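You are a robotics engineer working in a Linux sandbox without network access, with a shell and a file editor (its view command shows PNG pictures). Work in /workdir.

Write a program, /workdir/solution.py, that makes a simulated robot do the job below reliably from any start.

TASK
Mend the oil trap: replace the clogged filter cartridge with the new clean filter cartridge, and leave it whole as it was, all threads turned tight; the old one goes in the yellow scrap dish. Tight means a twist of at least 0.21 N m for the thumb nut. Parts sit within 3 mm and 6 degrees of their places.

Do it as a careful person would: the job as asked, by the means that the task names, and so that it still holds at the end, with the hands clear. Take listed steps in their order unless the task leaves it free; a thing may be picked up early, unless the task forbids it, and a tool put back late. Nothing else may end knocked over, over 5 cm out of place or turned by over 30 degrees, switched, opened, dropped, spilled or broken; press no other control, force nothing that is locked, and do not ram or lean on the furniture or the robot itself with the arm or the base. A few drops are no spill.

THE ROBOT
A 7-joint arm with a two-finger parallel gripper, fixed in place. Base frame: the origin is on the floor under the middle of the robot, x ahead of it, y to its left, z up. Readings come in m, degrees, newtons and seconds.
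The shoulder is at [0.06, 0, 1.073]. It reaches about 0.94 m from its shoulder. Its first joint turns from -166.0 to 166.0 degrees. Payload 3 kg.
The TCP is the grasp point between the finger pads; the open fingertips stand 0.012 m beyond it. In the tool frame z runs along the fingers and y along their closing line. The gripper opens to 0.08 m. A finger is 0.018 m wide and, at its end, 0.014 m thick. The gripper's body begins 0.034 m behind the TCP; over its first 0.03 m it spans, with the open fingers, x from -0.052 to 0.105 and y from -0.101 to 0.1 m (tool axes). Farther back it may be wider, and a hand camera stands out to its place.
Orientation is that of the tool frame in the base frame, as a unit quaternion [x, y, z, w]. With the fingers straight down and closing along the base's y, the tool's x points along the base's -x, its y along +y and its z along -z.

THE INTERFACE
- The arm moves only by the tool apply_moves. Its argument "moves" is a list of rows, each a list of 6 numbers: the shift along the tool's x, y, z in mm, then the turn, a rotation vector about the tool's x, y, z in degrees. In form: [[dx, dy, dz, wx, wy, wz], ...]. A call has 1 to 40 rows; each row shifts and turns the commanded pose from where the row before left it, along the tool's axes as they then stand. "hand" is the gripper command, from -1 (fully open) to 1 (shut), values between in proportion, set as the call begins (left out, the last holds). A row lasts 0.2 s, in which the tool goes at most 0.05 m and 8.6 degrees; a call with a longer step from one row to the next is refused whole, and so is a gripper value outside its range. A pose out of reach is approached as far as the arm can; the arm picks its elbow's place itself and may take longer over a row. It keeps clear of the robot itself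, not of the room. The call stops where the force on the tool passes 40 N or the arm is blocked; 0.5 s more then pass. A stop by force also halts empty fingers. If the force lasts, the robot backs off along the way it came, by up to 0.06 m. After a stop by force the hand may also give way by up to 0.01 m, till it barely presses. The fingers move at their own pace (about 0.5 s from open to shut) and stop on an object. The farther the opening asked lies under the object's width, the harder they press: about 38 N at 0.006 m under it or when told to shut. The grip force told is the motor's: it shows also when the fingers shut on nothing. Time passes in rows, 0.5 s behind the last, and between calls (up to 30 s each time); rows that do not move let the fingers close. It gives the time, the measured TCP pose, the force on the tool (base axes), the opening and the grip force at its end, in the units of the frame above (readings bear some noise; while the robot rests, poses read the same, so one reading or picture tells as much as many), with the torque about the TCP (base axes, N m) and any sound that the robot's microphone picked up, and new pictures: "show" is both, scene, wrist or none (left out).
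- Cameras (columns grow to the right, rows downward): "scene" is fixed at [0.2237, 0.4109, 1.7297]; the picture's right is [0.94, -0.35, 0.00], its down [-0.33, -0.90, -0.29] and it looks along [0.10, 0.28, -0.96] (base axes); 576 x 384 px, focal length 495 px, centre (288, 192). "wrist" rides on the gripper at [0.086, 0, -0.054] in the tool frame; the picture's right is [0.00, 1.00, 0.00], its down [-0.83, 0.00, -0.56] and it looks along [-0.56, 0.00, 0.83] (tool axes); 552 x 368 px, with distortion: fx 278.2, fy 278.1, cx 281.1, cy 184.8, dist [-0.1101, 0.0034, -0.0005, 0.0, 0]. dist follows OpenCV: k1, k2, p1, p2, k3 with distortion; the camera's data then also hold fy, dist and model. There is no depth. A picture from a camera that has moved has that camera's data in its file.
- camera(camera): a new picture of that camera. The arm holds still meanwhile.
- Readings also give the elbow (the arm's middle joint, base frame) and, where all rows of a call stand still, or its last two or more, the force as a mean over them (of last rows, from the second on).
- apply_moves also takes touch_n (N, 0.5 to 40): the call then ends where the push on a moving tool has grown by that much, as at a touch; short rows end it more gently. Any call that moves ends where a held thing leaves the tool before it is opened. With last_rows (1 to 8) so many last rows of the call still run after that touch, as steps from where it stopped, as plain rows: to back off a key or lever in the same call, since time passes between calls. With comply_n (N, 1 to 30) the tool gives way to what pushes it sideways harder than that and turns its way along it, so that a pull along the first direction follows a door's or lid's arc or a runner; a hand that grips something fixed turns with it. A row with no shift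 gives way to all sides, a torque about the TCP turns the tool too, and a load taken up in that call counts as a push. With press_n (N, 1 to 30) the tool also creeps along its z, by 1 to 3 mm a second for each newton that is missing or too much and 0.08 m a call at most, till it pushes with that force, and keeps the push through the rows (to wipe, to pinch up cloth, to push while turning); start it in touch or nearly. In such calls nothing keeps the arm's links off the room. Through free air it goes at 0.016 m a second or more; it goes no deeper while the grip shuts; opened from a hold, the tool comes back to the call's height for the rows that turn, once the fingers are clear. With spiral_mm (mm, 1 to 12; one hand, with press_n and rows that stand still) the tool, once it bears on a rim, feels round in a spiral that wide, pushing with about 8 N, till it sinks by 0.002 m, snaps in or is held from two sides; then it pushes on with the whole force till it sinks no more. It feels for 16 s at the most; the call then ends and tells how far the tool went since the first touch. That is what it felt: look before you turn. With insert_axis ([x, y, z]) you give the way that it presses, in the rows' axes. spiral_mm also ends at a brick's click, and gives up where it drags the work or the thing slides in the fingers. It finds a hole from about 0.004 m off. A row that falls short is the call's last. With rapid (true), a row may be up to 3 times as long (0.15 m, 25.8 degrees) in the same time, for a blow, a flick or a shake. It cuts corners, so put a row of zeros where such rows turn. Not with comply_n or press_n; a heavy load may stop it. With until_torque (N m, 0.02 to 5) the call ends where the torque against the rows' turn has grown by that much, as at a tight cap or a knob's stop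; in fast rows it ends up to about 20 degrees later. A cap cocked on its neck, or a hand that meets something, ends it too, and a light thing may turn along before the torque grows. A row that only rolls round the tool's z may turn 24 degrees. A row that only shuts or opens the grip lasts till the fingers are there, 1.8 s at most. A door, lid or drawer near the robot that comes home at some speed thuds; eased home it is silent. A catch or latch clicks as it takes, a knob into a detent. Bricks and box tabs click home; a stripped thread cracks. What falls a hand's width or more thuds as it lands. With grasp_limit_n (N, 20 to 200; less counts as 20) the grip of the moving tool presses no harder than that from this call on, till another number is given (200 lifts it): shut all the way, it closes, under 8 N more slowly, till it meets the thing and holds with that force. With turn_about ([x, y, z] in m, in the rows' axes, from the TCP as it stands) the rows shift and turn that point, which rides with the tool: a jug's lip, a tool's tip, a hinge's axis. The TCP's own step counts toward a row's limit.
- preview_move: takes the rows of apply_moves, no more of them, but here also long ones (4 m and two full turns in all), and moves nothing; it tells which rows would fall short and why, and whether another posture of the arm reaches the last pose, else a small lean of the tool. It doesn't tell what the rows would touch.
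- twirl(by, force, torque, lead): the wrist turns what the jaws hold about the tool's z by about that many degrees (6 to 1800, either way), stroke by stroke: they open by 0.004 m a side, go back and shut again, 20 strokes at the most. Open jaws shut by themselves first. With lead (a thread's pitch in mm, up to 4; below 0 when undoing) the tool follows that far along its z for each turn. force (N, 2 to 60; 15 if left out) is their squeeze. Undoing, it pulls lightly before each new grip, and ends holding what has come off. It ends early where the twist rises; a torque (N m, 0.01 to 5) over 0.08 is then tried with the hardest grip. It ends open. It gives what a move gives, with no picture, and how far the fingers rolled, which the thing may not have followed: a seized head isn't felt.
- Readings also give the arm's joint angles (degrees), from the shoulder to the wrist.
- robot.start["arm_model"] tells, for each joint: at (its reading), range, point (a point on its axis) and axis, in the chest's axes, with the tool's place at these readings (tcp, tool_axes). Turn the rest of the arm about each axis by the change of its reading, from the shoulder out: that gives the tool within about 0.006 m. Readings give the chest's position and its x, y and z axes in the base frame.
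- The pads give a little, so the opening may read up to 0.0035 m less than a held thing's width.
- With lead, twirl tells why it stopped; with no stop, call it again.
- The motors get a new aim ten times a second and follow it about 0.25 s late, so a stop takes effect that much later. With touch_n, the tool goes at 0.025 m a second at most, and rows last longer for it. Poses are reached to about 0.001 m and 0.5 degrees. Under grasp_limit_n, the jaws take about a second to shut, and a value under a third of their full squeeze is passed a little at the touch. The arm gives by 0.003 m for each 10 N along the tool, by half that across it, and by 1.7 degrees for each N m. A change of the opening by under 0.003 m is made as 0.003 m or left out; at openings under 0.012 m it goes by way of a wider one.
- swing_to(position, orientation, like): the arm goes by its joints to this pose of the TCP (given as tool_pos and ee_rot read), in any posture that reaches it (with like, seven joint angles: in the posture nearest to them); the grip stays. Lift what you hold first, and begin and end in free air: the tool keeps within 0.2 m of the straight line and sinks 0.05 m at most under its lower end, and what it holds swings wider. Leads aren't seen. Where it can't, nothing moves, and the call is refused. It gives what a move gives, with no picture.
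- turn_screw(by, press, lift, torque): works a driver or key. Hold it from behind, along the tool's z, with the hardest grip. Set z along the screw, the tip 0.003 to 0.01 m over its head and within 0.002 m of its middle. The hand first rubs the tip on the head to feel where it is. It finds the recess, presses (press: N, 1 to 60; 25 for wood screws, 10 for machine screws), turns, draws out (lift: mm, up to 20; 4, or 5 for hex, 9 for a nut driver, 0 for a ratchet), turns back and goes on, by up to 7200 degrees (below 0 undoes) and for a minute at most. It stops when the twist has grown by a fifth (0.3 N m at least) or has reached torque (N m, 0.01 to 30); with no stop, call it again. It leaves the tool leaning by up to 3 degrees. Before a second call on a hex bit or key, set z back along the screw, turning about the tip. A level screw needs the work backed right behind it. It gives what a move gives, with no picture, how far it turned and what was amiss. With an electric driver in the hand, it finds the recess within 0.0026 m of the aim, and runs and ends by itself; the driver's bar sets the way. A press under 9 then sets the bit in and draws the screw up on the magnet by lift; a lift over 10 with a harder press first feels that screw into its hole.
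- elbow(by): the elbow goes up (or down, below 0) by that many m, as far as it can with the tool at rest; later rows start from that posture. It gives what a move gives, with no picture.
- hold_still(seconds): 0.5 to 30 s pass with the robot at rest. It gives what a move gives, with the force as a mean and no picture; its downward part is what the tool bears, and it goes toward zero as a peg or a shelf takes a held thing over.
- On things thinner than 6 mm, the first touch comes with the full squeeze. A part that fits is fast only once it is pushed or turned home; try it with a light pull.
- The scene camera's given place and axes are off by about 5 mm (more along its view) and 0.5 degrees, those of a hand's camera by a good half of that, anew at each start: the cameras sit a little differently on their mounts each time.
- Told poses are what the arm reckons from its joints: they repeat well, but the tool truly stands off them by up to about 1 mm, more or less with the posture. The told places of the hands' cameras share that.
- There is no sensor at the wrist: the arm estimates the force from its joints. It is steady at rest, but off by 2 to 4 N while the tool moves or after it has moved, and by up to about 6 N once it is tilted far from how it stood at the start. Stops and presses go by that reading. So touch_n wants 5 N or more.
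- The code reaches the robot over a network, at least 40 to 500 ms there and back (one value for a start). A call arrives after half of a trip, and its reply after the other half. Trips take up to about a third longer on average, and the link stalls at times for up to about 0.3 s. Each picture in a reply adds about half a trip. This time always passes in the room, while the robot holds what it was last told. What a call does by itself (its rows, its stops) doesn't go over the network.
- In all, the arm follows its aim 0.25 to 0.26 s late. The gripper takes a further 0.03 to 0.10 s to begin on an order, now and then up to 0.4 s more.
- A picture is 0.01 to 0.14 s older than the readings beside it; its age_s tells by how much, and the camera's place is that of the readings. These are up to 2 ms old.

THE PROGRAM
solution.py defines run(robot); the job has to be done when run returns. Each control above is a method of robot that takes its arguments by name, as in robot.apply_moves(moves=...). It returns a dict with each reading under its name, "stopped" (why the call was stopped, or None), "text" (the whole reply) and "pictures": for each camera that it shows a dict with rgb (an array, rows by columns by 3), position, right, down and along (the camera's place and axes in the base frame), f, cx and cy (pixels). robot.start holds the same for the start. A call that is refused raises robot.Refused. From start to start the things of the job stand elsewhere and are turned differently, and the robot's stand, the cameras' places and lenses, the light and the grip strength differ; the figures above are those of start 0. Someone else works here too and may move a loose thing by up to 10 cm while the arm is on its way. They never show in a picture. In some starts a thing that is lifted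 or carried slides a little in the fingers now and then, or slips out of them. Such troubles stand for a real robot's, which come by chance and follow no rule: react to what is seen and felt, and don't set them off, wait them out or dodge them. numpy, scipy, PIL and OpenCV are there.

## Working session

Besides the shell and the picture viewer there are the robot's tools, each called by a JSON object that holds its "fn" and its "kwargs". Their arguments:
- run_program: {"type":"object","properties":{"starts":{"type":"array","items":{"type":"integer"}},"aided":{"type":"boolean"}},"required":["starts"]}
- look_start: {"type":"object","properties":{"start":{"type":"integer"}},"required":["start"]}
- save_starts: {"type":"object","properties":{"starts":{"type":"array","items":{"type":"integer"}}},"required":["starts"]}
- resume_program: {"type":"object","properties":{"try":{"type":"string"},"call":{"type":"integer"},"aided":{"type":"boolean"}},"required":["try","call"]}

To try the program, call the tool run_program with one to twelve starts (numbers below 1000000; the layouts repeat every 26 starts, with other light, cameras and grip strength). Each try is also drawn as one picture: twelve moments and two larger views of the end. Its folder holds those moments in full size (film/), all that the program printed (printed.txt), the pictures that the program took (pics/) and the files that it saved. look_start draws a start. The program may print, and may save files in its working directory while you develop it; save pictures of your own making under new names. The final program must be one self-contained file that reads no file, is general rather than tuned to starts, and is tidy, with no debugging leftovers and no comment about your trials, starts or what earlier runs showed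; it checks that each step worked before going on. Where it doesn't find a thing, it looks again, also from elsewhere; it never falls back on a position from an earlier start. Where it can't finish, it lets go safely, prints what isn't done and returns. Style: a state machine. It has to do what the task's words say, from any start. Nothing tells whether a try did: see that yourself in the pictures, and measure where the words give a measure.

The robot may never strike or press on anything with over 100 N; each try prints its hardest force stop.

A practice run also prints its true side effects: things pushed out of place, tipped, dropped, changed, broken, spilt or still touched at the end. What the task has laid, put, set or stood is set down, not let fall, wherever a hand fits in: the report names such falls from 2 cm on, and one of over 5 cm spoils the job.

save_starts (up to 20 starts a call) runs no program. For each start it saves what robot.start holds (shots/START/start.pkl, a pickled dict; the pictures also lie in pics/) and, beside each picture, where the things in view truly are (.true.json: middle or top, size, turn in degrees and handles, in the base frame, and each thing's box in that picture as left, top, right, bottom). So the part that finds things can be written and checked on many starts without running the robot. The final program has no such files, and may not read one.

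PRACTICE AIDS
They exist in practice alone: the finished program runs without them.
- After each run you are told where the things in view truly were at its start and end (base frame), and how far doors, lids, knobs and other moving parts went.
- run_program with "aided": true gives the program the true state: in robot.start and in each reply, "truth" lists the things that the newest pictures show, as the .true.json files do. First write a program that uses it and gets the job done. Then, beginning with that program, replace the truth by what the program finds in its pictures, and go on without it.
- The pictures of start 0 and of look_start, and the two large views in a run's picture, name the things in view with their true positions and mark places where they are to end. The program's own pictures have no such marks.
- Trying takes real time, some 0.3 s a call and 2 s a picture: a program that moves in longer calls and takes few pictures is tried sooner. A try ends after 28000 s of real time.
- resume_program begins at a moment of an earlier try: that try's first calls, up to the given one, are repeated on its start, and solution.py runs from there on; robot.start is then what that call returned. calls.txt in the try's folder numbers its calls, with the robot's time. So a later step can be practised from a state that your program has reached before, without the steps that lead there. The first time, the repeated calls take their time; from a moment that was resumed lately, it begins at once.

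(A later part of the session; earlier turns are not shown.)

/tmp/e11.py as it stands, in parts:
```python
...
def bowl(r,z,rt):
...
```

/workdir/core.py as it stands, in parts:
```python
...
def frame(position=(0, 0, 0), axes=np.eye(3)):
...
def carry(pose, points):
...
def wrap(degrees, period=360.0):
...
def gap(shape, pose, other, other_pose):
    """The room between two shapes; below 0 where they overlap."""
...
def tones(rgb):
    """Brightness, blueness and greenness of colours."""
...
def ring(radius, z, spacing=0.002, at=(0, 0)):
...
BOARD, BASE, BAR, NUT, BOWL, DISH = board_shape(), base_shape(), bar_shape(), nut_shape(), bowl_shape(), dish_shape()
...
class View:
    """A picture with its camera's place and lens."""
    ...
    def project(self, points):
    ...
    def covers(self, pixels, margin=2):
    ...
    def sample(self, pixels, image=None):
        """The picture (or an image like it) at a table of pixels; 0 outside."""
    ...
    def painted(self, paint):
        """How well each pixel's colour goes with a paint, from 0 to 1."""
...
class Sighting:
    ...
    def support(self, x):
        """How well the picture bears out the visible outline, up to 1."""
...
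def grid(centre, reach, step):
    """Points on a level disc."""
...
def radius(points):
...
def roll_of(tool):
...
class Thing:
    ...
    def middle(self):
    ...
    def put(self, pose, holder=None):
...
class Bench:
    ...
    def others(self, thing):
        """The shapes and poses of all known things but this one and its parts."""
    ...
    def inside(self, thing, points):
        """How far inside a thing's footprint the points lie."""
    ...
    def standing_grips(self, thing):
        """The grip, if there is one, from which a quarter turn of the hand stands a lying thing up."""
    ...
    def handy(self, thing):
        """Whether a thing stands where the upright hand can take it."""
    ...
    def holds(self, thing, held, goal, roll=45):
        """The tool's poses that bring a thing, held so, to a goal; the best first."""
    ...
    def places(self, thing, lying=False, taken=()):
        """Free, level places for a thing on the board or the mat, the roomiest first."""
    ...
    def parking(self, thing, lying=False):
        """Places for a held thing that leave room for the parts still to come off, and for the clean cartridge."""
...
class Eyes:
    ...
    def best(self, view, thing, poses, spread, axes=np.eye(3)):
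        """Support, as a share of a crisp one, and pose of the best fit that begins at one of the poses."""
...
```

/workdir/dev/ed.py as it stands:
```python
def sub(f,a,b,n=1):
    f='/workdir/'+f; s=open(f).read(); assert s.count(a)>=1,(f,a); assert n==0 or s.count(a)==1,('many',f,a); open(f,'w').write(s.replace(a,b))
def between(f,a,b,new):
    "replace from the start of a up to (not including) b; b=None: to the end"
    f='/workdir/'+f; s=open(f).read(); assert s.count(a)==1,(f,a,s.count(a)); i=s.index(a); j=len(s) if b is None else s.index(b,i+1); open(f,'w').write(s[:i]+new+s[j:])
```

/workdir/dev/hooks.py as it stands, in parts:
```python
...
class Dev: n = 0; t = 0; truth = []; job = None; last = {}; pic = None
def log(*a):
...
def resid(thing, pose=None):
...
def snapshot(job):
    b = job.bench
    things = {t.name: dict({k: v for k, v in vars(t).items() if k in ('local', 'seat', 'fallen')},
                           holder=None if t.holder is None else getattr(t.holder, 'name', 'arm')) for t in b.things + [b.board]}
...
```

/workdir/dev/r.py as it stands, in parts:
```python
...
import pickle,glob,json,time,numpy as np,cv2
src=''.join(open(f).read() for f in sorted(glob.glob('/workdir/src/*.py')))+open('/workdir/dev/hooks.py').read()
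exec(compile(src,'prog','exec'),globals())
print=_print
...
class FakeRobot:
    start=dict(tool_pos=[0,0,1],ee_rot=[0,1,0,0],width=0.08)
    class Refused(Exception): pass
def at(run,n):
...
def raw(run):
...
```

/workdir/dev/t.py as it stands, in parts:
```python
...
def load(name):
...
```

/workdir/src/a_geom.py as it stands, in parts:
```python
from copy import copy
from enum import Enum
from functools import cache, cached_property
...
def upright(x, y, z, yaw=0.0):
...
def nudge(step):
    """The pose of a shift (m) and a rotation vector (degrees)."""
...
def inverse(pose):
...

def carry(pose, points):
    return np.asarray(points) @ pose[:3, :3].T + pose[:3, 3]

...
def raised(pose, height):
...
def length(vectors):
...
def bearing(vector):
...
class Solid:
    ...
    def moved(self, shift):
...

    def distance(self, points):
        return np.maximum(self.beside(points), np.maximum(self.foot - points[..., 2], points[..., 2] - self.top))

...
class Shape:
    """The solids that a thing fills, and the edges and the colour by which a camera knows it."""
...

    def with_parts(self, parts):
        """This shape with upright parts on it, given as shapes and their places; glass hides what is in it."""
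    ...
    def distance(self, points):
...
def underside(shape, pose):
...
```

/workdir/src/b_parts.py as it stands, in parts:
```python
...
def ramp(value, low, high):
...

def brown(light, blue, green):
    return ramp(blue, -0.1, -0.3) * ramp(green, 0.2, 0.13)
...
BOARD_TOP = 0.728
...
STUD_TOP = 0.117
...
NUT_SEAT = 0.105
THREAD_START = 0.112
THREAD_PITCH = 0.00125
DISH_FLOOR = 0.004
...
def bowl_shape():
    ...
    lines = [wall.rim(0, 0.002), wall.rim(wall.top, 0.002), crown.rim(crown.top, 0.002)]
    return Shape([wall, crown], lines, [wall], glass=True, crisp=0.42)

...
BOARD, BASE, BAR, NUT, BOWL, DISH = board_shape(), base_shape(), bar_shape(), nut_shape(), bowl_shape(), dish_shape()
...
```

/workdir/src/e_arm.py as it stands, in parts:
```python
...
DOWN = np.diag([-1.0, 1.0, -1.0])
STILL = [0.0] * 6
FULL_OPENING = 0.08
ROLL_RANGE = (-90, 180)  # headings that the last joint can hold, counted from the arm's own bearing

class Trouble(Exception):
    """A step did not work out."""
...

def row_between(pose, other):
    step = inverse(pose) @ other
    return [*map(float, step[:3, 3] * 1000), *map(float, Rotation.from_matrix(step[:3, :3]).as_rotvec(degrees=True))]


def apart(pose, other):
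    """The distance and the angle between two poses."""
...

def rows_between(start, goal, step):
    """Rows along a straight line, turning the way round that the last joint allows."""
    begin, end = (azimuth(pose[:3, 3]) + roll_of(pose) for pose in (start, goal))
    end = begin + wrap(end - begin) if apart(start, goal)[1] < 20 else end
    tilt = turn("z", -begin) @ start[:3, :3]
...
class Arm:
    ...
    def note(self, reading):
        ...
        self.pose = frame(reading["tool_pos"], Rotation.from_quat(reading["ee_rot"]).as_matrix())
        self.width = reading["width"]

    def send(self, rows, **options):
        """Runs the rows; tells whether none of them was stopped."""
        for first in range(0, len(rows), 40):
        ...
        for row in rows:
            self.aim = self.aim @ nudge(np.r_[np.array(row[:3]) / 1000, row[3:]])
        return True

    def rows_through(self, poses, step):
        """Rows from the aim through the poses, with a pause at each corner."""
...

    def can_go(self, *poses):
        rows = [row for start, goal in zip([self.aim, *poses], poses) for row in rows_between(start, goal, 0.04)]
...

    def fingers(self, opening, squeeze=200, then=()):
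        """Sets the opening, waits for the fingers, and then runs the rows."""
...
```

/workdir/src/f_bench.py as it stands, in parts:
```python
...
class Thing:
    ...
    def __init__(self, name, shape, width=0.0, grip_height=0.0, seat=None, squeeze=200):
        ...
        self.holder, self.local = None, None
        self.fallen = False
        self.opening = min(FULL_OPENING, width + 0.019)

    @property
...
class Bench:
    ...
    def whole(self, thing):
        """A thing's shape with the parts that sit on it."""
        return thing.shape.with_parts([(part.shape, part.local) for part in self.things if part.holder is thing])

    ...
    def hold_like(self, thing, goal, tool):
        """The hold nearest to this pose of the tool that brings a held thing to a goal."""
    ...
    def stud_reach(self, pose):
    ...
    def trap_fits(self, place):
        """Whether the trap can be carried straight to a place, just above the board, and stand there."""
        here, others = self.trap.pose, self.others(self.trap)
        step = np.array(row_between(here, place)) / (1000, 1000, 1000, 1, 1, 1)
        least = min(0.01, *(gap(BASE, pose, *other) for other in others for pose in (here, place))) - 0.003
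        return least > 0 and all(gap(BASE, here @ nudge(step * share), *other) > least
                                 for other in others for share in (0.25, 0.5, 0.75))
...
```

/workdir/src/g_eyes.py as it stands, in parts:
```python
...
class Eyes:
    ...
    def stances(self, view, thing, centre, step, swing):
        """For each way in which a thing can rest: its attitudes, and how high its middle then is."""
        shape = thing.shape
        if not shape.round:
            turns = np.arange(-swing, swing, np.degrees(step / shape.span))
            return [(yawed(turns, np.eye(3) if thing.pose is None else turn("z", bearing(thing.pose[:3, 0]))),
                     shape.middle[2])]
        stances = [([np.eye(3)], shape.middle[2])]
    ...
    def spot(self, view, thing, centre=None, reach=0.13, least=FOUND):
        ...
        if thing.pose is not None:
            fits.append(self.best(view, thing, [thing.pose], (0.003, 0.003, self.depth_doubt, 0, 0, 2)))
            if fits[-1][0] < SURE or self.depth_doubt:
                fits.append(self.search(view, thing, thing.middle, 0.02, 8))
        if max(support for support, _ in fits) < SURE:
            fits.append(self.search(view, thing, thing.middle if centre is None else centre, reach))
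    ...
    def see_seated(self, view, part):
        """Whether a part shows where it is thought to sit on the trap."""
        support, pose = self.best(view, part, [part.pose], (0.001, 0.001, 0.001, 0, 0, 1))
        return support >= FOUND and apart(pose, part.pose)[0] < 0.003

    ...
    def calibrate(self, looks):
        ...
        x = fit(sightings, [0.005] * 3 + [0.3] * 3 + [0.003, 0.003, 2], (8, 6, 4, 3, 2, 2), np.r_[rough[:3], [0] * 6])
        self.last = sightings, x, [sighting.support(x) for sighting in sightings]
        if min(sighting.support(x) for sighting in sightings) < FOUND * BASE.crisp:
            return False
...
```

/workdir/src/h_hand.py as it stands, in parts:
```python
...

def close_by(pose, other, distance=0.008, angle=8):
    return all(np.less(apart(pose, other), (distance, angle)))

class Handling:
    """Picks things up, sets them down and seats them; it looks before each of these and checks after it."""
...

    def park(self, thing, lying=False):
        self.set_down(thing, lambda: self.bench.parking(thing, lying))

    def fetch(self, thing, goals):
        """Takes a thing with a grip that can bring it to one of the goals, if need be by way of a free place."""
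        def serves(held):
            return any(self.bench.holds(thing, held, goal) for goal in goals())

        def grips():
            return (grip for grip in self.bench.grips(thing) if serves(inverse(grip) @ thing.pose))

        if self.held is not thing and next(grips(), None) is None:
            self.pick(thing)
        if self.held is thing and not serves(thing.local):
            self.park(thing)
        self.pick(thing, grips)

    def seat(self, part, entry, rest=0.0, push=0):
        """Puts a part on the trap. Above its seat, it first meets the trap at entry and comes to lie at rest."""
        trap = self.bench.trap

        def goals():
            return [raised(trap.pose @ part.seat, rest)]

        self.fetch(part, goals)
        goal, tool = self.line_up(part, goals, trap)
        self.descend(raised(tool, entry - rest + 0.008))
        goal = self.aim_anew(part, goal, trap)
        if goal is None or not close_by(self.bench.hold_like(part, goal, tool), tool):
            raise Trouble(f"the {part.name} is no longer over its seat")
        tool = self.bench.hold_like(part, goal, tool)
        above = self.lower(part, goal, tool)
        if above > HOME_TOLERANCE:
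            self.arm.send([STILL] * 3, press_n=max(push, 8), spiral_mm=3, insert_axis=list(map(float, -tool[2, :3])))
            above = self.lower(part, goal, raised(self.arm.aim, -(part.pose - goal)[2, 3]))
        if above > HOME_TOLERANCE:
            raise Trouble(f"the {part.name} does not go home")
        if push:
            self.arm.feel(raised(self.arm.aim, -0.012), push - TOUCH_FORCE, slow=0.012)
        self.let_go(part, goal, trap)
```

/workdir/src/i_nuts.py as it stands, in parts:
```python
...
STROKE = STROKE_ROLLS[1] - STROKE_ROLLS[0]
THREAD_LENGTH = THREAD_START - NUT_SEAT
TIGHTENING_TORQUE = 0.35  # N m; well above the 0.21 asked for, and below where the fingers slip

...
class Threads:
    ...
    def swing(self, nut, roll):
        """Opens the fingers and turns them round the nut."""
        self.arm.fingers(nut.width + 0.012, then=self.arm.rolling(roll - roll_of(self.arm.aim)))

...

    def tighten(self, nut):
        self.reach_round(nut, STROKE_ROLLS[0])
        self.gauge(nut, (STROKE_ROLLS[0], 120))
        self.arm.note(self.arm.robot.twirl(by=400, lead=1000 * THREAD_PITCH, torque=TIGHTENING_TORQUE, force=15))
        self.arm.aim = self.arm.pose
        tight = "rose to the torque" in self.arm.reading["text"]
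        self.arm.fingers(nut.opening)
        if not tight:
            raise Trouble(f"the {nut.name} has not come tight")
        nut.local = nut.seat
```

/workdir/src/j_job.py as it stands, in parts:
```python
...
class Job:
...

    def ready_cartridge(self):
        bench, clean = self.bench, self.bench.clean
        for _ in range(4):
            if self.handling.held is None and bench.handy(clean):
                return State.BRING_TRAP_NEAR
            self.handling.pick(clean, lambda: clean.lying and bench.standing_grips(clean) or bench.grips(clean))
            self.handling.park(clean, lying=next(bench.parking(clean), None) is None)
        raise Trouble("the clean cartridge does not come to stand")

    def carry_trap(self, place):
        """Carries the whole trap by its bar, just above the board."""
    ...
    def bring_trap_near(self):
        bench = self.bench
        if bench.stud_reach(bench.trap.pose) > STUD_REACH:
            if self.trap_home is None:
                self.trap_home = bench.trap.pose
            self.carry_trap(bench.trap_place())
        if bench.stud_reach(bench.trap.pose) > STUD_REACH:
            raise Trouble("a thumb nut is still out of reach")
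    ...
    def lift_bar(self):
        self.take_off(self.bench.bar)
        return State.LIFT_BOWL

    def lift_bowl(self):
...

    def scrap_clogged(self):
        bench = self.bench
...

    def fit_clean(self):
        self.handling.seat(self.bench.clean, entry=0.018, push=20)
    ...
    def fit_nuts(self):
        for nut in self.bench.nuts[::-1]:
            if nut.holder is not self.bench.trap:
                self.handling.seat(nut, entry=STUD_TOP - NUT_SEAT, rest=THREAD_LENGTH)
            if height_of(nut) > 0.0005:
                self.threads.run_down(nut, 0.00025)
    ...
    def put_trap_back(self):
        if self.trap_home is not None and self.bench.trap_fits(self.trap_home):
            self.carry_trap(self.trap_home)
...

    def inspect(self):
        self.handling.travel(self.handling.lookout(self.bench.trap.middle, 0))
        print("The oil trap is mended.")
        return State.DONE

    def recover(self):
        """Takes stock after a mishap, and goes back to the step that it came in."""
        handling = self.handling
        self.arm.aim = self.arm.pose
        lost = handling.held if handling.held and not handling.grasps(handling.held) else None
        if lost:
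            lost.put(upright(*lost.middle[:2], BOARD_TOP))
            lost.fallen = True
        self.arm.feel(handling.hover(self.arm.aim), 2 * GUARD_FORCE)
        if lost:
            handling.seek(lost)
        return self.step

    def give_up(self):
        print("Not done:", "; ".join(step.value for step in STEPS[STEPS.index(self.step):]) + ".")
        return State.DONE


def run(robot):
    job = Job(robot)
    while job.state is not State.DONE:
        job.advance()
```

View /tmp/a.png

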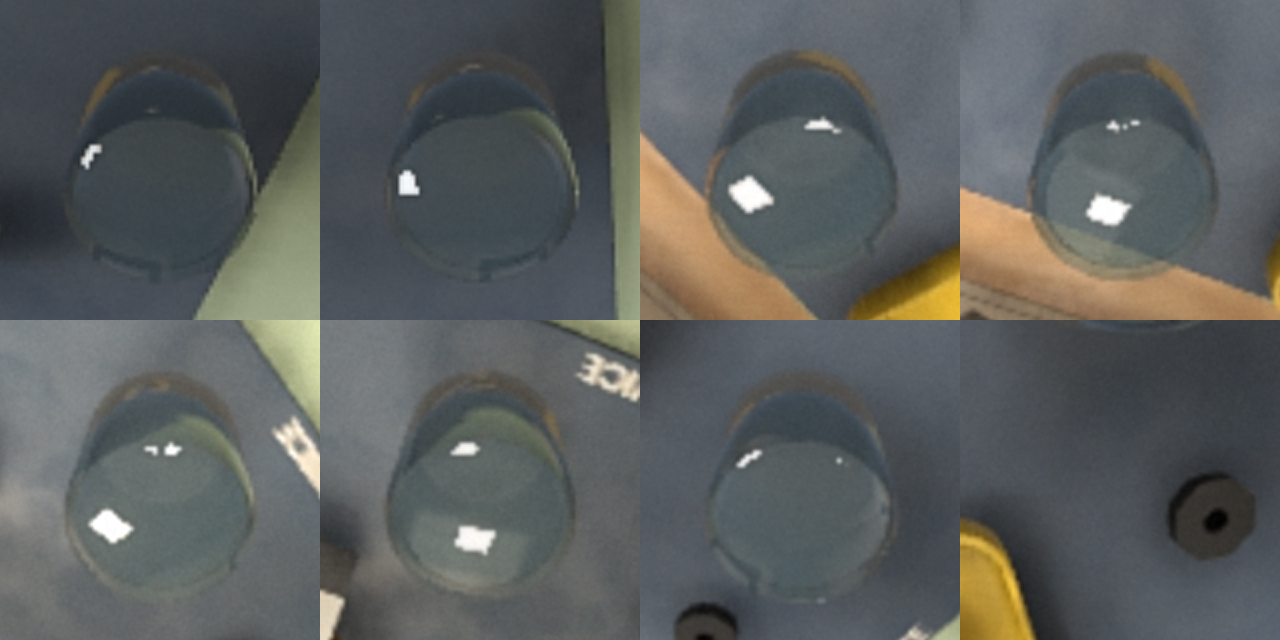

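```bash
cd /workdir && cat > /tmp/k10.py <<'E'
import sys,re; sys.path.insert(0,'dev')
from r import *
for run in ('021_start8','021_start3','021_start13','021_start1'):
  L=open(f'runs/{run}/log.txt').read().split('\n')
  ns=[int(re.match(r'\[(\d+)',l)[1]) for l in L if 'spot bowl' in l][:1]
  for n in ns:
    J,v=at(run,n); b=J.bench; t=[t for t in Dev.truth if t['name']=='trap bowl'][0]
    T=frame(np.array(t['centre'])-BOWL.middle)
    spots=np.vstack([ring(0.015,z,0.02)[0] for z in (0.03,0.06)])
    inner=np.array(tones(v.sample(v.project(carry(T,spots))[None])[0])).T
    tn=np.array(tones(v.rgb)); m=v.painted(slate)>0.9
    print(run,n,np.percentile(inner,[20,50,80],axis=0).T.round(2).tolist(),'board',np.median(tn[:,m],1))
G=[]
for f in sorted(glob.glob('shots/*/start.pkl')):
    d=pickle.load(open(f,'rb')); v=View(d['pictures']['wrist']); tn=np.array(tones(v.rgb))
    # fingers' metal
    G.append(np.median(tn[:,330:360,:][:,:,(tn[0,330:360].mean(0)>40)].reshape(3,-1),1))
for r in glob.glob('runs/018_start*/survey0.pkl'):
    v=View(pickle.load(open(r,'rb'))); tn=np.array(tones(v.rgb)); m=v.painted(slate)>0.9; print(r,np.median(tn[:,m],1))
E
python3 /tmp/k10.py
```

```text
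021_start8 149 [[68.37, 69.69, 70.78], [0.12, 0.17, 0.22], [0.03, 0.04, 0.04]] board [71.92  0.17 -0.01]
021_start3 156 [[91.51, 95.75, 98.71], [0.1, 0.13, 0.16], [0.03, 0.04, 0.04]] board [102.2    0.12  -0.  ]
021_start13 158 [[104.9, 108.71, 111.29], [0.06, 0.07, 0.09], [0.05, 0.06, 0.06]] board [111.71   0.06   0.01]
021_start1 157 [[91.62, 92.87, 94.17], [0.11, 0.12, 0.15], [0.03, 0.03, 0.04]] board [93.01  0.13 -0.  ]
runs/018_start22/survey0.pkl [117.8    0.12  -0.01]
runs/018_start4/survey0.pkl [105.27   0.11   0.02]
runs/018_start43/survey0.pkl [112.39   0.25  -0.05]
runs/018_start21/survey0.pkl [80.68  0.1  -0.01]
runs/018_start0/survey0.pkl [94.38  0.14  0.01]
runs/018_start11/survey0.pkl [91.37 -0.01 -0.04]
runs/018_start17/survey0.pkl [121.23   0.13   0.  ]
runs/018_start26/survey0.pkl [82.77  0.07 -0.02]
runs/018_start1/survey0.pkl [106.25   0.15  -0.  ]
runs/018_start8/survey0.pkl [99.29  0.18 -0.01]
```

```bash
cd /workdir && cat > /tmp/k11.py <<'E'
import sys; sys.path.insert(0,'dev')
from r import *
for run in ('021_start8','021_start3','021_start13','021_start1'):
    R=raw(run); D=[]; tw=[]
    for n,name,kw,o in R:
        if 'tool_pos' not in o: continue
        p=frame(o['tool_pos'],Rotation.from_quat(o['ee_rot']).as_matrix()); q=o['joint angles'][6]
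        D.append((wrap(roll_of(p)+q),radius(p[:3,3]),q))
        if name=='twirl': tw.append((round(roll_of(p)),q))
    D=np.array(D); print(run,np.percentile(D[:,0],[0,10,50,90,100]),D[:,2].min(),D[:,2].max(),tw)
E
python3 /tmp/k11.py
```

```text
021_start8 [-14.51   2.18  13.72  23.42  41.83] -153.7 119.4 [(-133, 118.8), (24, -22.0), (99, -90.1), (117, -106.9)]
021_start3 [-6.19 -2.55 12.88 25.86 32.39] -159.1 93.7 [(-100, 93.7), (81, -72.1), (27, -18.1)]
021_start13 [-7.72 -4.33  8.17 16.83 24.34] -161.5 109.1 [(18, -8.9), (-98, 95.8), (-75, 76.9), (-112, 109.0), (8, 0.7), (57, -46.4), (98, -81.2)]
021_start1 [-14.91 -12.05   1.9   10.19  20.05] -165.9 73.5 []
```

```bash
cd /workdir && cat > /tmp/p1.py <<'E'
import sys; sys.path.insert(0,'dev')
from ed import *
# geometry helpers
sub('src/a_geom.py','''def carry(pose, points):''','''def step_between(pose, other):
    step = inverse(pose) @ other
    return np.r_[step[:3, 3], Rotation.from_matrix(step[:3, :3]).as_rotvec(degrees=True)]


def blend(pose, other, share):
    return pose @ nudge(step_between(pose, other) * share)


def close_by(pose, other, distance=0.008, angle=8):
    step = step_between(pose, other)
    return length(step[:3]) < distance and length(step[3:]) < angle


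def carry(pose, points):''')
between('src/a_geom.py','    def with_parts(self, parts):','    def distance(self, points):\n        return np.min','''    def with_part(self, shape, place, outlined):
        """This shape with an upright part on it, whose edges may count as its own."""
        whole = copy(self)
        whole.solids = self.solids + [solid.moved(place[:3, 3]) for solid in shape.solids]
        if outlined:
            whole.lines = self.lines + [(carry(place, points), ways @ place[:3, :3].T) for points, ways in shape.lines]
        return whole

''')
sub('src/b_parts.py','''def brown(''','''def smoky(light, blue, green):
    return ramp(blue, -0.45, -0.3) * ramp(light, 200, 170) * ramp(light, 30, 45) * ramp(green, -0.08, 0.03)


def brown(''')
sub('src/b_parts.py','''    return Shape([wall, crown], lines, [wall], glass=True, crisp=0.42)''','''    spots = np.vstack([ring(0.018, z, 0.02)[0] for z in (0.03, 0.06)])
    return Shape([wall, crown], lines, [wall], spots, smoky, glass=True, crisp=0.42)''')
between('src/e_arm.py','def row_between(','def rows_between(','''def row_between(pose, other):
    return (step_between(pose, other) * ROW_UNITS).tolist()


''')
sub('src/e_arm.py','STILL = [0.0] * 6\n','STILL = [0.0] * 6\nROW_UNITS = np.array([1000, 1000, 1000, 1, 1, 1])\n')
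sub('src/e_arm.py','if apart(start, goal)[1] < 20 else end','if close_by(start, goal, np.inf, 20) else end')
sub('src/e_arm.py','''        self.width = reading["width"]
''','''        self.width = reading["width"]
        last_joint = reading["joint angles"][-1]
        self.roll = wrap(roll_of(self.pose) + last_joint) - last_joint
''')
sub('src/e_arm.py','nudge(np.r_[np.array(row[:3]) / 1000, row[3:]])\n        return True','nudge(row / ROW_UNITS)\n        return True')
between('src/e_arm.py','    def can_go(','    def fingers(','''    def trim(self):
        """The arm follows its aim with some play; in free air, half of the difference is taken for drift."""
        self.aim = blend(self.aim, self.pose, 0.5)

    def go(self, *poses, step=0.035):
        """Goes through free air."""
        free = self.send(self.rows_through(poses, step))
        if free and not close_by(self.pose, poses[-1], 0.0015, 1):
            self.aim = self.pose
            free = self.send(self.rows_through(poses[-1:], 0.01))
        if not free or not close_by(self.pose, poses[-1], 0.004, 3):
            self.aim = self.pose
            raise Trouble(f"the arm did not get where it was sent ({self.reading['stopped'] or 'out of reach'})")
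        self.trim()

    def feel(self, goal, force=7, slow=0.0):
        """Goes until something is touched, the last stretch slowly; tells whether it was."""
        for _ in range(3):
            shift = (self.aim - goal)[:3, 3]
            near = frame(shift * min(1.0, slow / max(length(shift), 1e-9))) @ goal
            if not self.send(rows_between(self.aim, near, 0.005) + rows_between(near, goal, 0.002), touch_n=force):
                return True
            if close_by(self.pose, goal, 0.006):
                self.trim()
                return False
            self.aim = self.pose
        return True

''')
sub('src/f_bench.py','''        self.fallen = False
        self.opening''','''        self.fallen = False
        self.outlined = not shape.glass  # whether its edges tell where the trap is while it sits there
        self.opening''')
sub('src/f_bench.py','''        return thing.shape.with_parts([(part.shape, part.local) for part in self.things if part.holder is thing])''','''        shape = thing.shape
        for part in self.things:
            if part.holder is thing:
                shape = shape.with_part(part.shape, part.local, part.outlined)
        return shape''')
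sub('src/f_bench.py','''        step = np.array(row_between(here, place)) / (1000, 1000, 1000, 1, 1, 1)
''','')
sub('src/f_bench.py','here @ nudge(step * share)','blend(here, place, share)')
sub('src/g_eyes.py','''        if max(support for support, _ in fits) < SURE:''','''        if max(support for support, _ in fits) < (FOUND if thing.shape.glass else SURE):''')
sub('src/g_eyes.py','apart(pose, part.pose)[0] < 0.003','close_by(pose, part.pose, 0.003)')
sub('src/g_eyes.py','''        self.last = sightings, x, [sighting.support(x) for sighting in sightings]
''','')
between('src/h_hand.py','def close_by(','class Handling','')
between('src/h_hand.py','        goal, tool = self.line_up(part, goals, trap)\n        self.descend','        if above > HOME_TOLERANCE:\n            raise Trouble(f"the {part.name} does not go home")','''        goal, tool = self.line_up(part, goals, trap)
        self.descend(raised(tool, entry - rest + 0.01))
        for retry in (False, True):
            if retry:
                self.arm.feel(raised(tool, entry - rest + 0.01), GUARD_FORCE + 2)
            goal = self.aim_anew(part, goal, trap)
            if goal is None or not close_by(self.bench.hold_like(part, goal, tool), tool):
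                raise Trouble(f"the {part.name} is no longer over its seat")
            tool = self.bench.hold_like(part, goal, tool)
            above = self.lower(part, goal, tool)
            if above < HOME_TOLERANCE or part.shape.glass:
                break
        if above > HOME_TOLERANCE:
            self.arm.send([STILL] * 3, press_n=max(push, 8), spiral_mm=3, insert_axis=(-tool[2, :3]).tolist())
            above = self.lower(part, goal, raised(self.arm.aim, -(part.pose - goal)[2, 3]))
''')
sub('src/i_nuts.py','TIGHTENING_TORQUE = 0.35  # N m; well above the 0.21 asked for, and below where the fingers slip',
 'TIGHTENING_TORQUES = (0.3, 0.3, 0.3, 0.27, 0.27, 0.24)  # N m, all above the 0.21 asked for; less if the fingers slip')
sub('src/i_nuts.py','roll - roll_of(self.arm.aim)','roll - self.arm.roll')
between('src/i_nuts.py','    def tighten(self, nut):',None,'''    def tighten(self, nut):
        """Turns a nut on until the wrist feels the torque."""
        self.reach_round(nut, STROKE_ROLLS[0])
        for torque in TIGHTENING_TORQUES:
            self.gauge(nut, STROKE_ROLLS)
            reply = self.arm.robot.twirl(by=180, lead=1000 * THREAD_PITCH, torque=torque, force=15)
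            self.arm.note(reply)
            self.arm.aim = self.arm.pose
            if "rose to the torque" in reply["text"] and height_of(nut) < 2 * THREAD_PITCH:
                nut.local, nut.tight = nut.seat, True
                return self.swing(nut, np.clip(self.arm.roll, *STROKE_ROLLS))
        self.swing(nut, 0)
        raise Trouble(f"the {nut.name} has not come tight")
''')
sub('src/i_nuts.py','nut.local, nut.tight = nut.seat, True','nut.local = nut.seat')
sub('src/j_job.py','''        self.take_off(self.bench.bar)
''','''        self.take_off(self.bench.bar)
        self.bench.bar.outlined = False
''')
sub('src/j_job.py','''        if bench.stud_reach(bench.trap.pose) > STUD_REACH:
            if self.trap_home is None:
                self.trap_home = bench.trap.pose
''','''        if self.trap_home is None:
            self.trap_home = bench.trap.pose
        if bench.stud_reach(bench.trap.pose) > STUD_REACH:
''')
sub('src/j_job.py','''        if self.trap_home is not None and self.bench.trap_fits(self.trap_home):''','''        if not close_by(self.bench.trap.pose, self.trap_home, 0.01, 6) and self.bench.trap_fits(self.trap_home):''')
sub('dev/hooks.py',"if k in ('local', 'seat', 'fallen')","if k in ('local', 'seat', 'fallen', 'outlined')")
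sub('dev/r.py',"ee_rot=[0,1,0,0],width=0.08)","ee_rot=[0,1,0,0],width=0.08); start['joint angles']=[0]*7")
E
python3 /tmp/p1.py && grep -n "apart\|with_parts" src/*.py dev/*.py; python3 dev/mk.py && cat > /tmp/k12.py <<'E'
import sys,re; sys.path.insert(0,'dev')
from r import *
for run in ('021_start8','021_start3','021_start13','021_start1'):
  L=open(f'runs/{run}/log.txt').read().split('\n')
  ns=[int(re.match(r'\[(\d+)',l)[1]) for l in L if 'spot bowl' in l][:1]
  for n in ns:
    J,v=at(run,n); b=J.bench; c=b.bowl.middle; b.bowl.local=None
    print(run,n,J.eyes.spot(v,b.bowl,c),resid(b.bowl))
E
python3 /tmp/k12.py
```

```text
1745 lines
021_start8 149 0.6830860161854467 err [-4.79  0.67 -0.  ] tilt 0.0/0
021_start3 156 1.2888805972222945 err [-0.05  0.55 -0.  ] tilt 0.0/0
021_start13 158 1.0538783786197197 err [-0.48 -0.   -0.  ] tilt 0.0/0
021_start1 157 0.6617754322784644 err [-0.47 -1.05  0.  ] tilt 0.0/0
```

```bash
cd /workdir && cat > /tmp/k13.py <<'E'
import sys,re; sys.path.insert(0,'dev')
from r import *
rng=np.random.default_rng(0)
e0=Shape.edges
def e1(self,eye):
    g=self.glass; self.glass=False
    try: return e0(self,eye)
    finally: self.glass=g
for mode in (0,1):
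 Shape.edges=e1 if mode else e0
 for run in ('021_start8','021_start3','021_start13','021_start1'):
  L=open(f'runs/{run}/log.txt').read().split('\n')
  ns=[int(re.match(r'\[(\d+)',l)[1]) for l in L if 'spot bowl' in l][:2 if run!='021_start1' else 1]
  for n in ns:
    J,v=at(run,n); b=J.bench; t=[t for t in Dev.truth if t['name']=='trap bowl'][0]; T=frame(np.array(t['centre'])-BOWL.middle)
    E=[]
    for k in range(6):
        s,p=J.eyes.best(v,b.bowl,[frame((*rng.normal(0,0.0015,2),0))@T],(0.003,0.003,0,0,0,0)); E.append(np.r_[s,(p-T)[:2,3]*1e3])
    S=[]
    while len(S)<40:
        q=frame((*rng.uniform(-.15,.15,2),0))@T
        if length((q-T)[:2,3])>0.03 and b.inside(b.board,q[:3,3])>0.03 and v.covers(v.project(carry(q,BOWL.middle)),20) and all(gap(BOWL,q,*o)>0.005 for o in b.others(b.bowl)):
            S.append(J.eyes.best(v,b.bowl,[q],(0.003,0.003,0,0,0,0))[0])
    print(mode,run,n,np.mean(E,0),np.std(E,0),'empty',np.percentile(S,[50,90,100]))
E
python3 /tmp/k13.py
```

```text
0 021_start8 149 [0.9  0.01 0.08] [0.   0.01 0.  ] empty [0.05 0.17 0.31]
0 021_start8 189 [ 0.63 -0.2   0.01] [0.14 1.22 1.63] empty [0.05 0.22 0.27]
0 021_start3 156 [ 1.11 -0.76  0.74] [0.26 1.01 1.6 ] empty [0.01 0.34 0.71]
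0 021_start3 194 [ 1.45 -0.37  1.32] [0.28 0.19 1.51] empty [0.01 0.25 0.38]
0 021_start13 158 [ 1.05 -0.48  0.  ] [0.   0.01 0.02] empty [0.   0.18 0.3 ]
0 021_start13 199 [ 1.16 -0.24  0.06] [0. 0. 0.] empty [0.02 0.23 0.36]
0 021_start1 157 [ 0.63 -0.05 -0.34] [0.04 0.67 0.97] empty [0.04 0.18 0.34]
1 021_start8 149 [0.69 0.13 0.19] [0.11 1.95 0.56] empty [0.01 0.17 0.23]
1 021_start8 189 [ 0.6  -0.2  -0.39] [0.06 1.16 1.21] empty [0.04 0.12 0.15]
1 021_start3 156 [ 0.98 -0.03  0.56] [0.   0.01 0.01] empty [0.   0.15 0.33]
1 021_start3 194 [1.05 0.41 0.57] [0.19 1.47 0.22] empty [0.   0.13 0.34]
1 021_start13 158 [ 0.82 -0.39  0.09] [0.01 0.07 0.38] empty [0.   0.13 0.32]
1 021_start13 199 [ 0.81 -0.33  0.37] [0.03 0.48 0.28] empty [0.   0.16 0.24]
1 021_start1 157 [0.58 0.01 0.54] [0.03 0.92 1.03] empty [0.02 0.2  0.29]
```

```bash
cd /workdir && cat > /tmp/p2.py <<'E'
import sys; sys.path.insert(0,'dev')
from ed import *
sub('src/b_parts.py','glass=True, crisp=0.42','glass=True, crisp=0.36')
sub('src/g_eyes.py','''            fits.append(self.best(view, thing, [thing.pose], (0.003, 0.003, self.depth_doubt, 0, 0, 2)))''',
'''            starts = [frame(shift) @ thing.pose for shift in grid(0, 0.003 * thing.shape.glass, 0.002)]
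            fits.append(self.best(view, thing, starts, (0.003, 0.003, self.depth_doubt, 0, 0, 2)))''')
between('src/h_hand.py','    def park(self','    def seat(','''    def park(self, thing, lying=False):
        self.set_down(thing, lambda: self.bench.parking(thing, lying))

    def shift(self, thing):
        """Moves a thing to a better place; a lying one is stood up there if the grip allows it."""
        bench = self.bench
        self.pick(thing, lambda: thing.lying and bench.standing_grips(thing) or bench.grips(thing))
        self.park(thing, lying=thing.shape.round and next(bench.parking(thing), None) is None)

    def fetch(self, thing, goals):
        """Takes a thing with a grip that can bring it to one of the goals, if need be by way of free places."""
        def serves(held):
            return any(self.bench.holds(thing, held, goal) for goal in goals())

        def grips():
            return (grip for grip in self.bench.grips(thing) if serves(inverse(grip) @ thing.pose))

        for _ in range(3):
            if serves(thing.local) if self.held is thing else next(grips(), None) is not None:
                break
            self.shift(thing)
        self.pick(thing, grips)

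    def trace(self, thing):
        """Finds a thing that has slipped out of the fingers: back on the trap, or lying about."""
        trap, last = self.bench.trap, thing.pose
        thing.put(upright(*thing.middle[:2], BOARD_TOP, bearing(last[:3, 0])))
        thing.fallen = thing is not trap
        self.arm.fingers(thing.opening)
        self.travel(self.hover(self.arm.aim))
        if thing.seat is not None and length((trap.pose @ thing.seat - last)[:2, 3]) < 0.03:
            fallen = thing.pose
            thing.put(raised(trap.pose @ thing.seat, THREAD_LENGTH * (thing.shape is NUT)), trap)
            view = self.eyes.view()
            if self.eyes.spot(view, trap) and self.eyes.see_seated(view, thing):
                return
            thing.put(fallen)
        self.seek(thing)

    def put_down_here(self, thing):
        """Lowers what the hand holds until something bears it, and lets go of it there."""
        self.arm.feel(raised(self.arm.aim, BOARD_TOP - 0.02 - underside(thing.shape, thing.pose)), TOUCH_FORCE, 0.03)
        thing.put(thing.pose)
        self.arm.fingers(thing.opening)

''')
sub('src/h_hand.py','''            return [raised(trap.pose @ part.seat, rest)]

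''','''            return [raised(trap.pose @ part.seat, rest)]

        if part.holder is trap:
            return
''')
sub('src/i_nuts.py','THREAD_LENGTH = THREAD_START - NUT_SEAT\n','')
sub('src/b_parts.py','THREAD_START = 0.112\n','THREAD_LENGTH = 0.007\n')
between('src/j_job.py','    def ready_cartridge(','    def carry_trap(','''    def ready_cartridge(self):
        for _ in range(4):
            if self.handling.held is None and self.bench.handy(self.bench.clean):
                return State.BRING_TRAP_NEAR
            self.handling.shift(self.bench.clean)
        raise Trouble("the clean cartridge does not come to stand")

''')
between('src/j_job.py','    def scrap_clogged(','    def fit_clean(','''    def scrapped(self):
        bench = self.bench
        return bench.clogged.holder is None and bench.inside(bench.dish, bench.clogged.middle) > 0.015

    def scrap_clogged(self):
        bench = self.bench
        if not self.scrapped():
            self.handling.fetch(bench.clogged, bench.dish_places)
            self.handling.set_down(bench.clogged, bench.dish_places, bench.dish)
        if not self.scrapped():
            raise Trouble("the clogged cartridge is not in the dish")
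        return State.FIT_CLEAN

''')
sub('src/j_job.py','''            if nut.holder is not self.bench.trap:
                self.handling.seat(nut, entry=STUD_TOP - NUT_SEAT, rest=THREAD_LENGTH)
''','''            self.handling.seat(nut, entry=STUD_TOP - NUT_SEAT, rest=THREAD_LENGTH)
''')
between('src/j_job.py','    def inspect(','def run(','''    def inspect(self):
        bench, handling = self.bench, self.handling
        for thing in (bench.dish, bench.clogged):
            handling.seek(thing)
        if not self.scrapped():
            self.step = State.SCRAP_CLOGGED
            raise Trouble("the clogged cartridge is no longer in the dish")
        handling.seek(bench.trap)
        view = self.eyes.view()
        for part in (bench.bar, *bench.nuts):
            if not self.eyes.see_seated(view, part):
                raise Trouble(f"the {part.name} does not show in its place")
        print("The oil trap is mended, and the clogged cartridge is in the scrap dish.")
        return State.DONE

    def recover(self):
        """Takes stock after a mishap, and goes back to the step that it came in."""
        handling, held = self.handling, self.handling.held
        self.arm.aim = self.arm.pose
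        if held and not handling.grasps(held):
            handling.trace(held)
        elif held is self.bench.trap:
            handling.put_down_here(held)
        self.arm.feel(handling.hover(self.arm.aim), 2 * GUARD_FORCE)
        return self.step

    def give_up(self):
        """Sets down what the hand holds, draws the hand back, and tells what is left to do."""
        handling, held = self.handling, self.handling.held
        self.arm.aim = self.arm.pose
        with suppress(Trouble, self.robot.Refused):
            if held and held is not self.bench.trap and handling.grasps(held):
                handling.park(held)
        with suppress(Trouble, self.robot.Refused):
            if handling.held and handling.grasps(held):
                handling.put_down_here(held)
            self.arm.fingers(max(self.arm.width, held.opening if held else NUT.span * 3))
            self.arm.feel(handling.hover(self.arm.aim, LOOKOUT_HEIGHT), 2 * GUARD_FORCE)
        print("Not done:", "; ".join(step.value for step in STEPS[STEPS.index(self.step):]) + ".")
        return State.DONE


''')
sub('src/a_geom.py','from copy import copy\n','from contextlib import suppress\nfrom copy import copy\n')
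E
python3 /tmp/p2.py && python3 dev/mk.py
```

```text
1797 lines
```

{"fn": "run_program", "kwargs": {"starts": [0,2,4,5], "aided": true}}

```text
start 0: the program ran to its end; ended at 538 s after 262 calls; force stops 0; side effects: none; picture: runs/022_start0/film.png
truly, at the start (base frame, m): oil trap base middle [0.326, 0.672, 0.787], turned 18.0 degrees; clean filter cartridge middle [0.593, 0.614, 0.739], turned 86.0 degrees; trap bowl middle [0.326, 0.672, 0.788], turned 18.0 degrees; clamp bar middle [0.326, 0.672, 0.827], turned 18.0 degrees; thumb nut middle [0.273, 0.654, 0.84], turned 18.0 degrees; thumb nut middle [0.379, 0.689, 0.84], turned 18.0 degrees; clogged filter cartridge middle [0.326, 0.672, 0.78], turned 18.0 degrees; yellow scrap dish top [0.12, 0.785, 0.732], turned 0.0 degrees
truly, at the end (base frame, m): oil trap base middle [0.327, 0.677, 0.787], turned 17.0 degrees; clean filter cartridge middle [0.327, 0.677, 0.78], turned 131.0 degrees; trap bowl middle [0.327, 0.676, 0.788], turned -3.0 degrees; clamp bar middle [0.304, 0.581, 0.734], turned 179.0 degrees; thumb nut middle [0.529, 0.586, 0.735], turned -121.0 degrees; thumb nut middle [0.121, 0.656, 0.735], turned -86.0 degrees; clogged filter cartridge middle [0.123, 0.79, 0.757], turned 64.0 degrees; yellow scrap dish top [0.123, 0.792, 0.732], turned -1.0 degrees; parts board middle [0.312, 0.71, 0.727], turned -1.0 degrees; yellow toner plug middle [0.634, 0.742, 0.726], turned -180.0 degrees; scrap dish middle [0.123, 0.792, 0.74], turned -1.0 degrees
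Trying to stand the clean cartridge within reach: something is in the way of the hand.
Trying to fit the clamp bar: the fingers have missed the clamp bar.
Trying to fit the clamp bar: the hand cannot get at the clamp bar.
Trying to fit the clamp bar: the hand cannot get at the clamp bar.
Trying to fit the clamp bar: the hand cannot get at the clamp bar.
Not done: fit the clamp bar; screw on the thumb nuts; tighten the thumb nuts; put the trap back; check the work.
calls 262 sim 538s real 736s cpu 45s

start 2: the program ran to its end; ended at 400 s after 167 calls; force stops 0; side effects: none; picture: runs/022_start2/film.png
truly, at the start (base frame, m): oil trap base middle [0.321, 0.637, 0.787], turned -12.0 degrees; clean filter cartridge middle [0.505, 0.746, 0.753], turned 67.0 degrees; trap bowl middle [0.321, 0.637, 0.788], turned -12.0 degrees; clamp bar middle [0.321, 0.637, 0.827], turned -12.0 degrees; thumb nut middle [0.266, 0.648, 0.84], turned -12.0 degrees; thumb nut middle [0.376, 0.625, 0.84], turned -12.0 degrees; clogged filter cartridge middle [0.321, 0.637, 0.78], turned -12.0 degrees; yellow scrap dish top [0.179, 0.787, 0.732], turned 0.0 degrees
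truly, at the end (base frame, m): oil trap base middle [0.323, 0.639, 0.787], turned -13.0 degrees; clean filter cartridge middle [0.573, 0.592, 0.753], turned 57.0 degrees; trap bowl middle [0.323, 0.639, 0.788], turned -13.0 degrees; clamp bar middle [0.443, 0.525, 0.726], turned -180.0 degrees; thumb nut middle [0.313, 0.742, 0.735], turned -132.0 degrees; thumb nut middle [0.323, 0.527, 0.727], turned -40.0 degrees; clogged filter cartridge middle [0.323, 0.639, 0.78], turned -13.0 degrees; yellow scrap dish top [0.178, 0.79, 0.732], turned 1.0 degrees; parts board middle [0.369, 0.712, 0.727], turned 1.0 degrees; yellow toner plug middle [0.684, 0.742, 0.726], turned -180.0 degrees
Trying to take off the clamp bar: something is in the way of the clamp bar.
Trying to take off the clamp bar: something is in the way of the clamp bar.
Trying to take off the clamp bar: something is in the way of the clamp bar.
Trying to take off the clamp bar: something is in the way of the clamp bar.
Not done: take off the clamp bar; take off the bowl; put the clogged cartridge in the scrap dish; fit the clean cartridge; fit the bowl; fit the clamp bar; screw on the thumb nuts; tighten the thumb nuts; put the trap back; check the work.
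calls 167 sim 400s real 627s cpu 26s

start 4: the program ran to its end; ended at 486 s after 237 calls; force stops 0; side effects: none; picture: runs/022_start4/film.png
truly, at the start (base frame, m): oil trap base middle [0.354, 0.747, 0.787], turned 49.0 degrees; clean filter cartridge middle [0.544, 0.683, 0.753], turned -111.0 degrees; trap bowl middle [0.354, 0.747, 0.788], turned 49.0 degrees; clamp bar middle [0.354, 0.747, 0.827], turned 49.0 degrees; thumb nut middle [0.317, 0.705, 0.84], turned 49.0 degrees; thumb nut middle [0.391, 0.789, 0.84], turned 49.0 degrees; clogged filter cartridge middle [0.354, 0.747, 0.78], turned 49.0 degrees; yellow scrap dish top [0.141, 0.796, 0.732], turned -3.0 degrees; parts board middle [0.327, 0.707, 0.727], turned -3.0 degrees
truly, at the end (base frame, m): oil trap base middle [0.315, 0.678, 0.787], turned 49.0 degrees; clean filter cartridge middle [0.315, 0.678, 0.78], turned -145.0 degrees; trap bowl middle [0.315, 0.678, 0.788], turned -1.0 degrees; clamp bar middle [0.367, 0.517, 0.726], turned -180.0 degrees; thumb nut middle [0.537, 0.576, 0.735], turned -111.0 degrees; thumb nut middle [0.246, 0.757, 0.735], turned 44.0 degrees; clogged filter cartridge middle [0.142, 0.785, 0.757], turned 64.0 degrees; yellow scrap dish top [0.141, 0.796, 0.732], turned -3.0 degrees; parts board middle [0.327, 0.707, 0.727], turned -3.0 degrees
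Trying to fit the clamp bar: something is in the way of the hand.
Trying to fit the clamp bar: something is in the way of the hand.
Trying to fit the clamp bar: something is in the way of the hand.
Trying to fit the clamp bar: something is in the way of the hand.
Not done: fit the clamp bar; screw on the thumb nuts; tighten the thumb nuts; put the trap back; check the work.
calls 237 sim 486s real 699s cpu 24s

start 5: the program ran to its end; ended at 809 s after 397 calls; force stops 0; side effects: none; picture: runs/022_start5/film.png
truly, at the start (base frame, m): oil trap base middle [0.513, 0.654, 0.787], turned -20.0 degrees; clean filter cartridge middle [0.561, 0.538, 0.753], turned -23.0 degrees; trap bowl middle [0.513, 0.654, 0.788], turned -20.0 degrees; clamp bar middle [0.513, 0.654, 0.827], turned -20.0 degrees; thumb nut middle [0.461, 0.674, 0.84], turned -20.0 degrees; thumb nut middle [0.566, 0.635, 0.84], turned -20.0 degrees; clogged filter cartridge middle [0.513, 0.654, 0.78], turned -20.0 degrees; yellow scrap dish top [0.261, 0.699, 0.732], turned -4.0 degrees; parts board middle [0.445, 0.605, 0.727], turned -4.0 degrees; scrap dish middle [0.261, 0.699, 0.74], turned -4.0 degrees
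truly, at the end (base frame, m): oil trap base middle [0.513, 0.656, 0.787], turned -20.0 degrees; clean filter cartridge middle [0.513, 0.656, 0.78], turned 44.0 degrees; trap bowl middle [0.514, 0.656, 0.788], turned -10.0 degrees; clamp bar middle [0.513, 0.655, 0.827], turned -20.0 degrees; thumb nut middle [0.46, 0.675, 0.84], turned 165.0 degrees; thumb nut middle [0.565, 0.637, 0.84], turned -144.0 degrees; clogged filter cartridge middle [0.263, 0.7, 0.757], turned -10.0 degrees; yellow scrap dish top [0.262, 0.699, 0.732], turned -4.0 degrees; parts board middle [0.446, 0.606, 0.727], turned -4.0 degrees; scrap dish middle [0.262, 0.699, 0.74], turned -4.0 degrees; yellow toner plug middle [0.734, 0.642, 0.726], turned -180.0 degrees; oil trap leaflet middle [0.331, 0.929, 0.853], turned 5.0 degrees; yellow toner plug middle [0.756, 0.702, 0.726], turned 180.0 degrees; purple toner plug middle [0.777, 0.642, 0.726], turned -180.0 degrees
The oil trap is mended, and the clogged cartridge is in the scrap dish.
calls 397 sim 808s real 1244s cpu 31s
```

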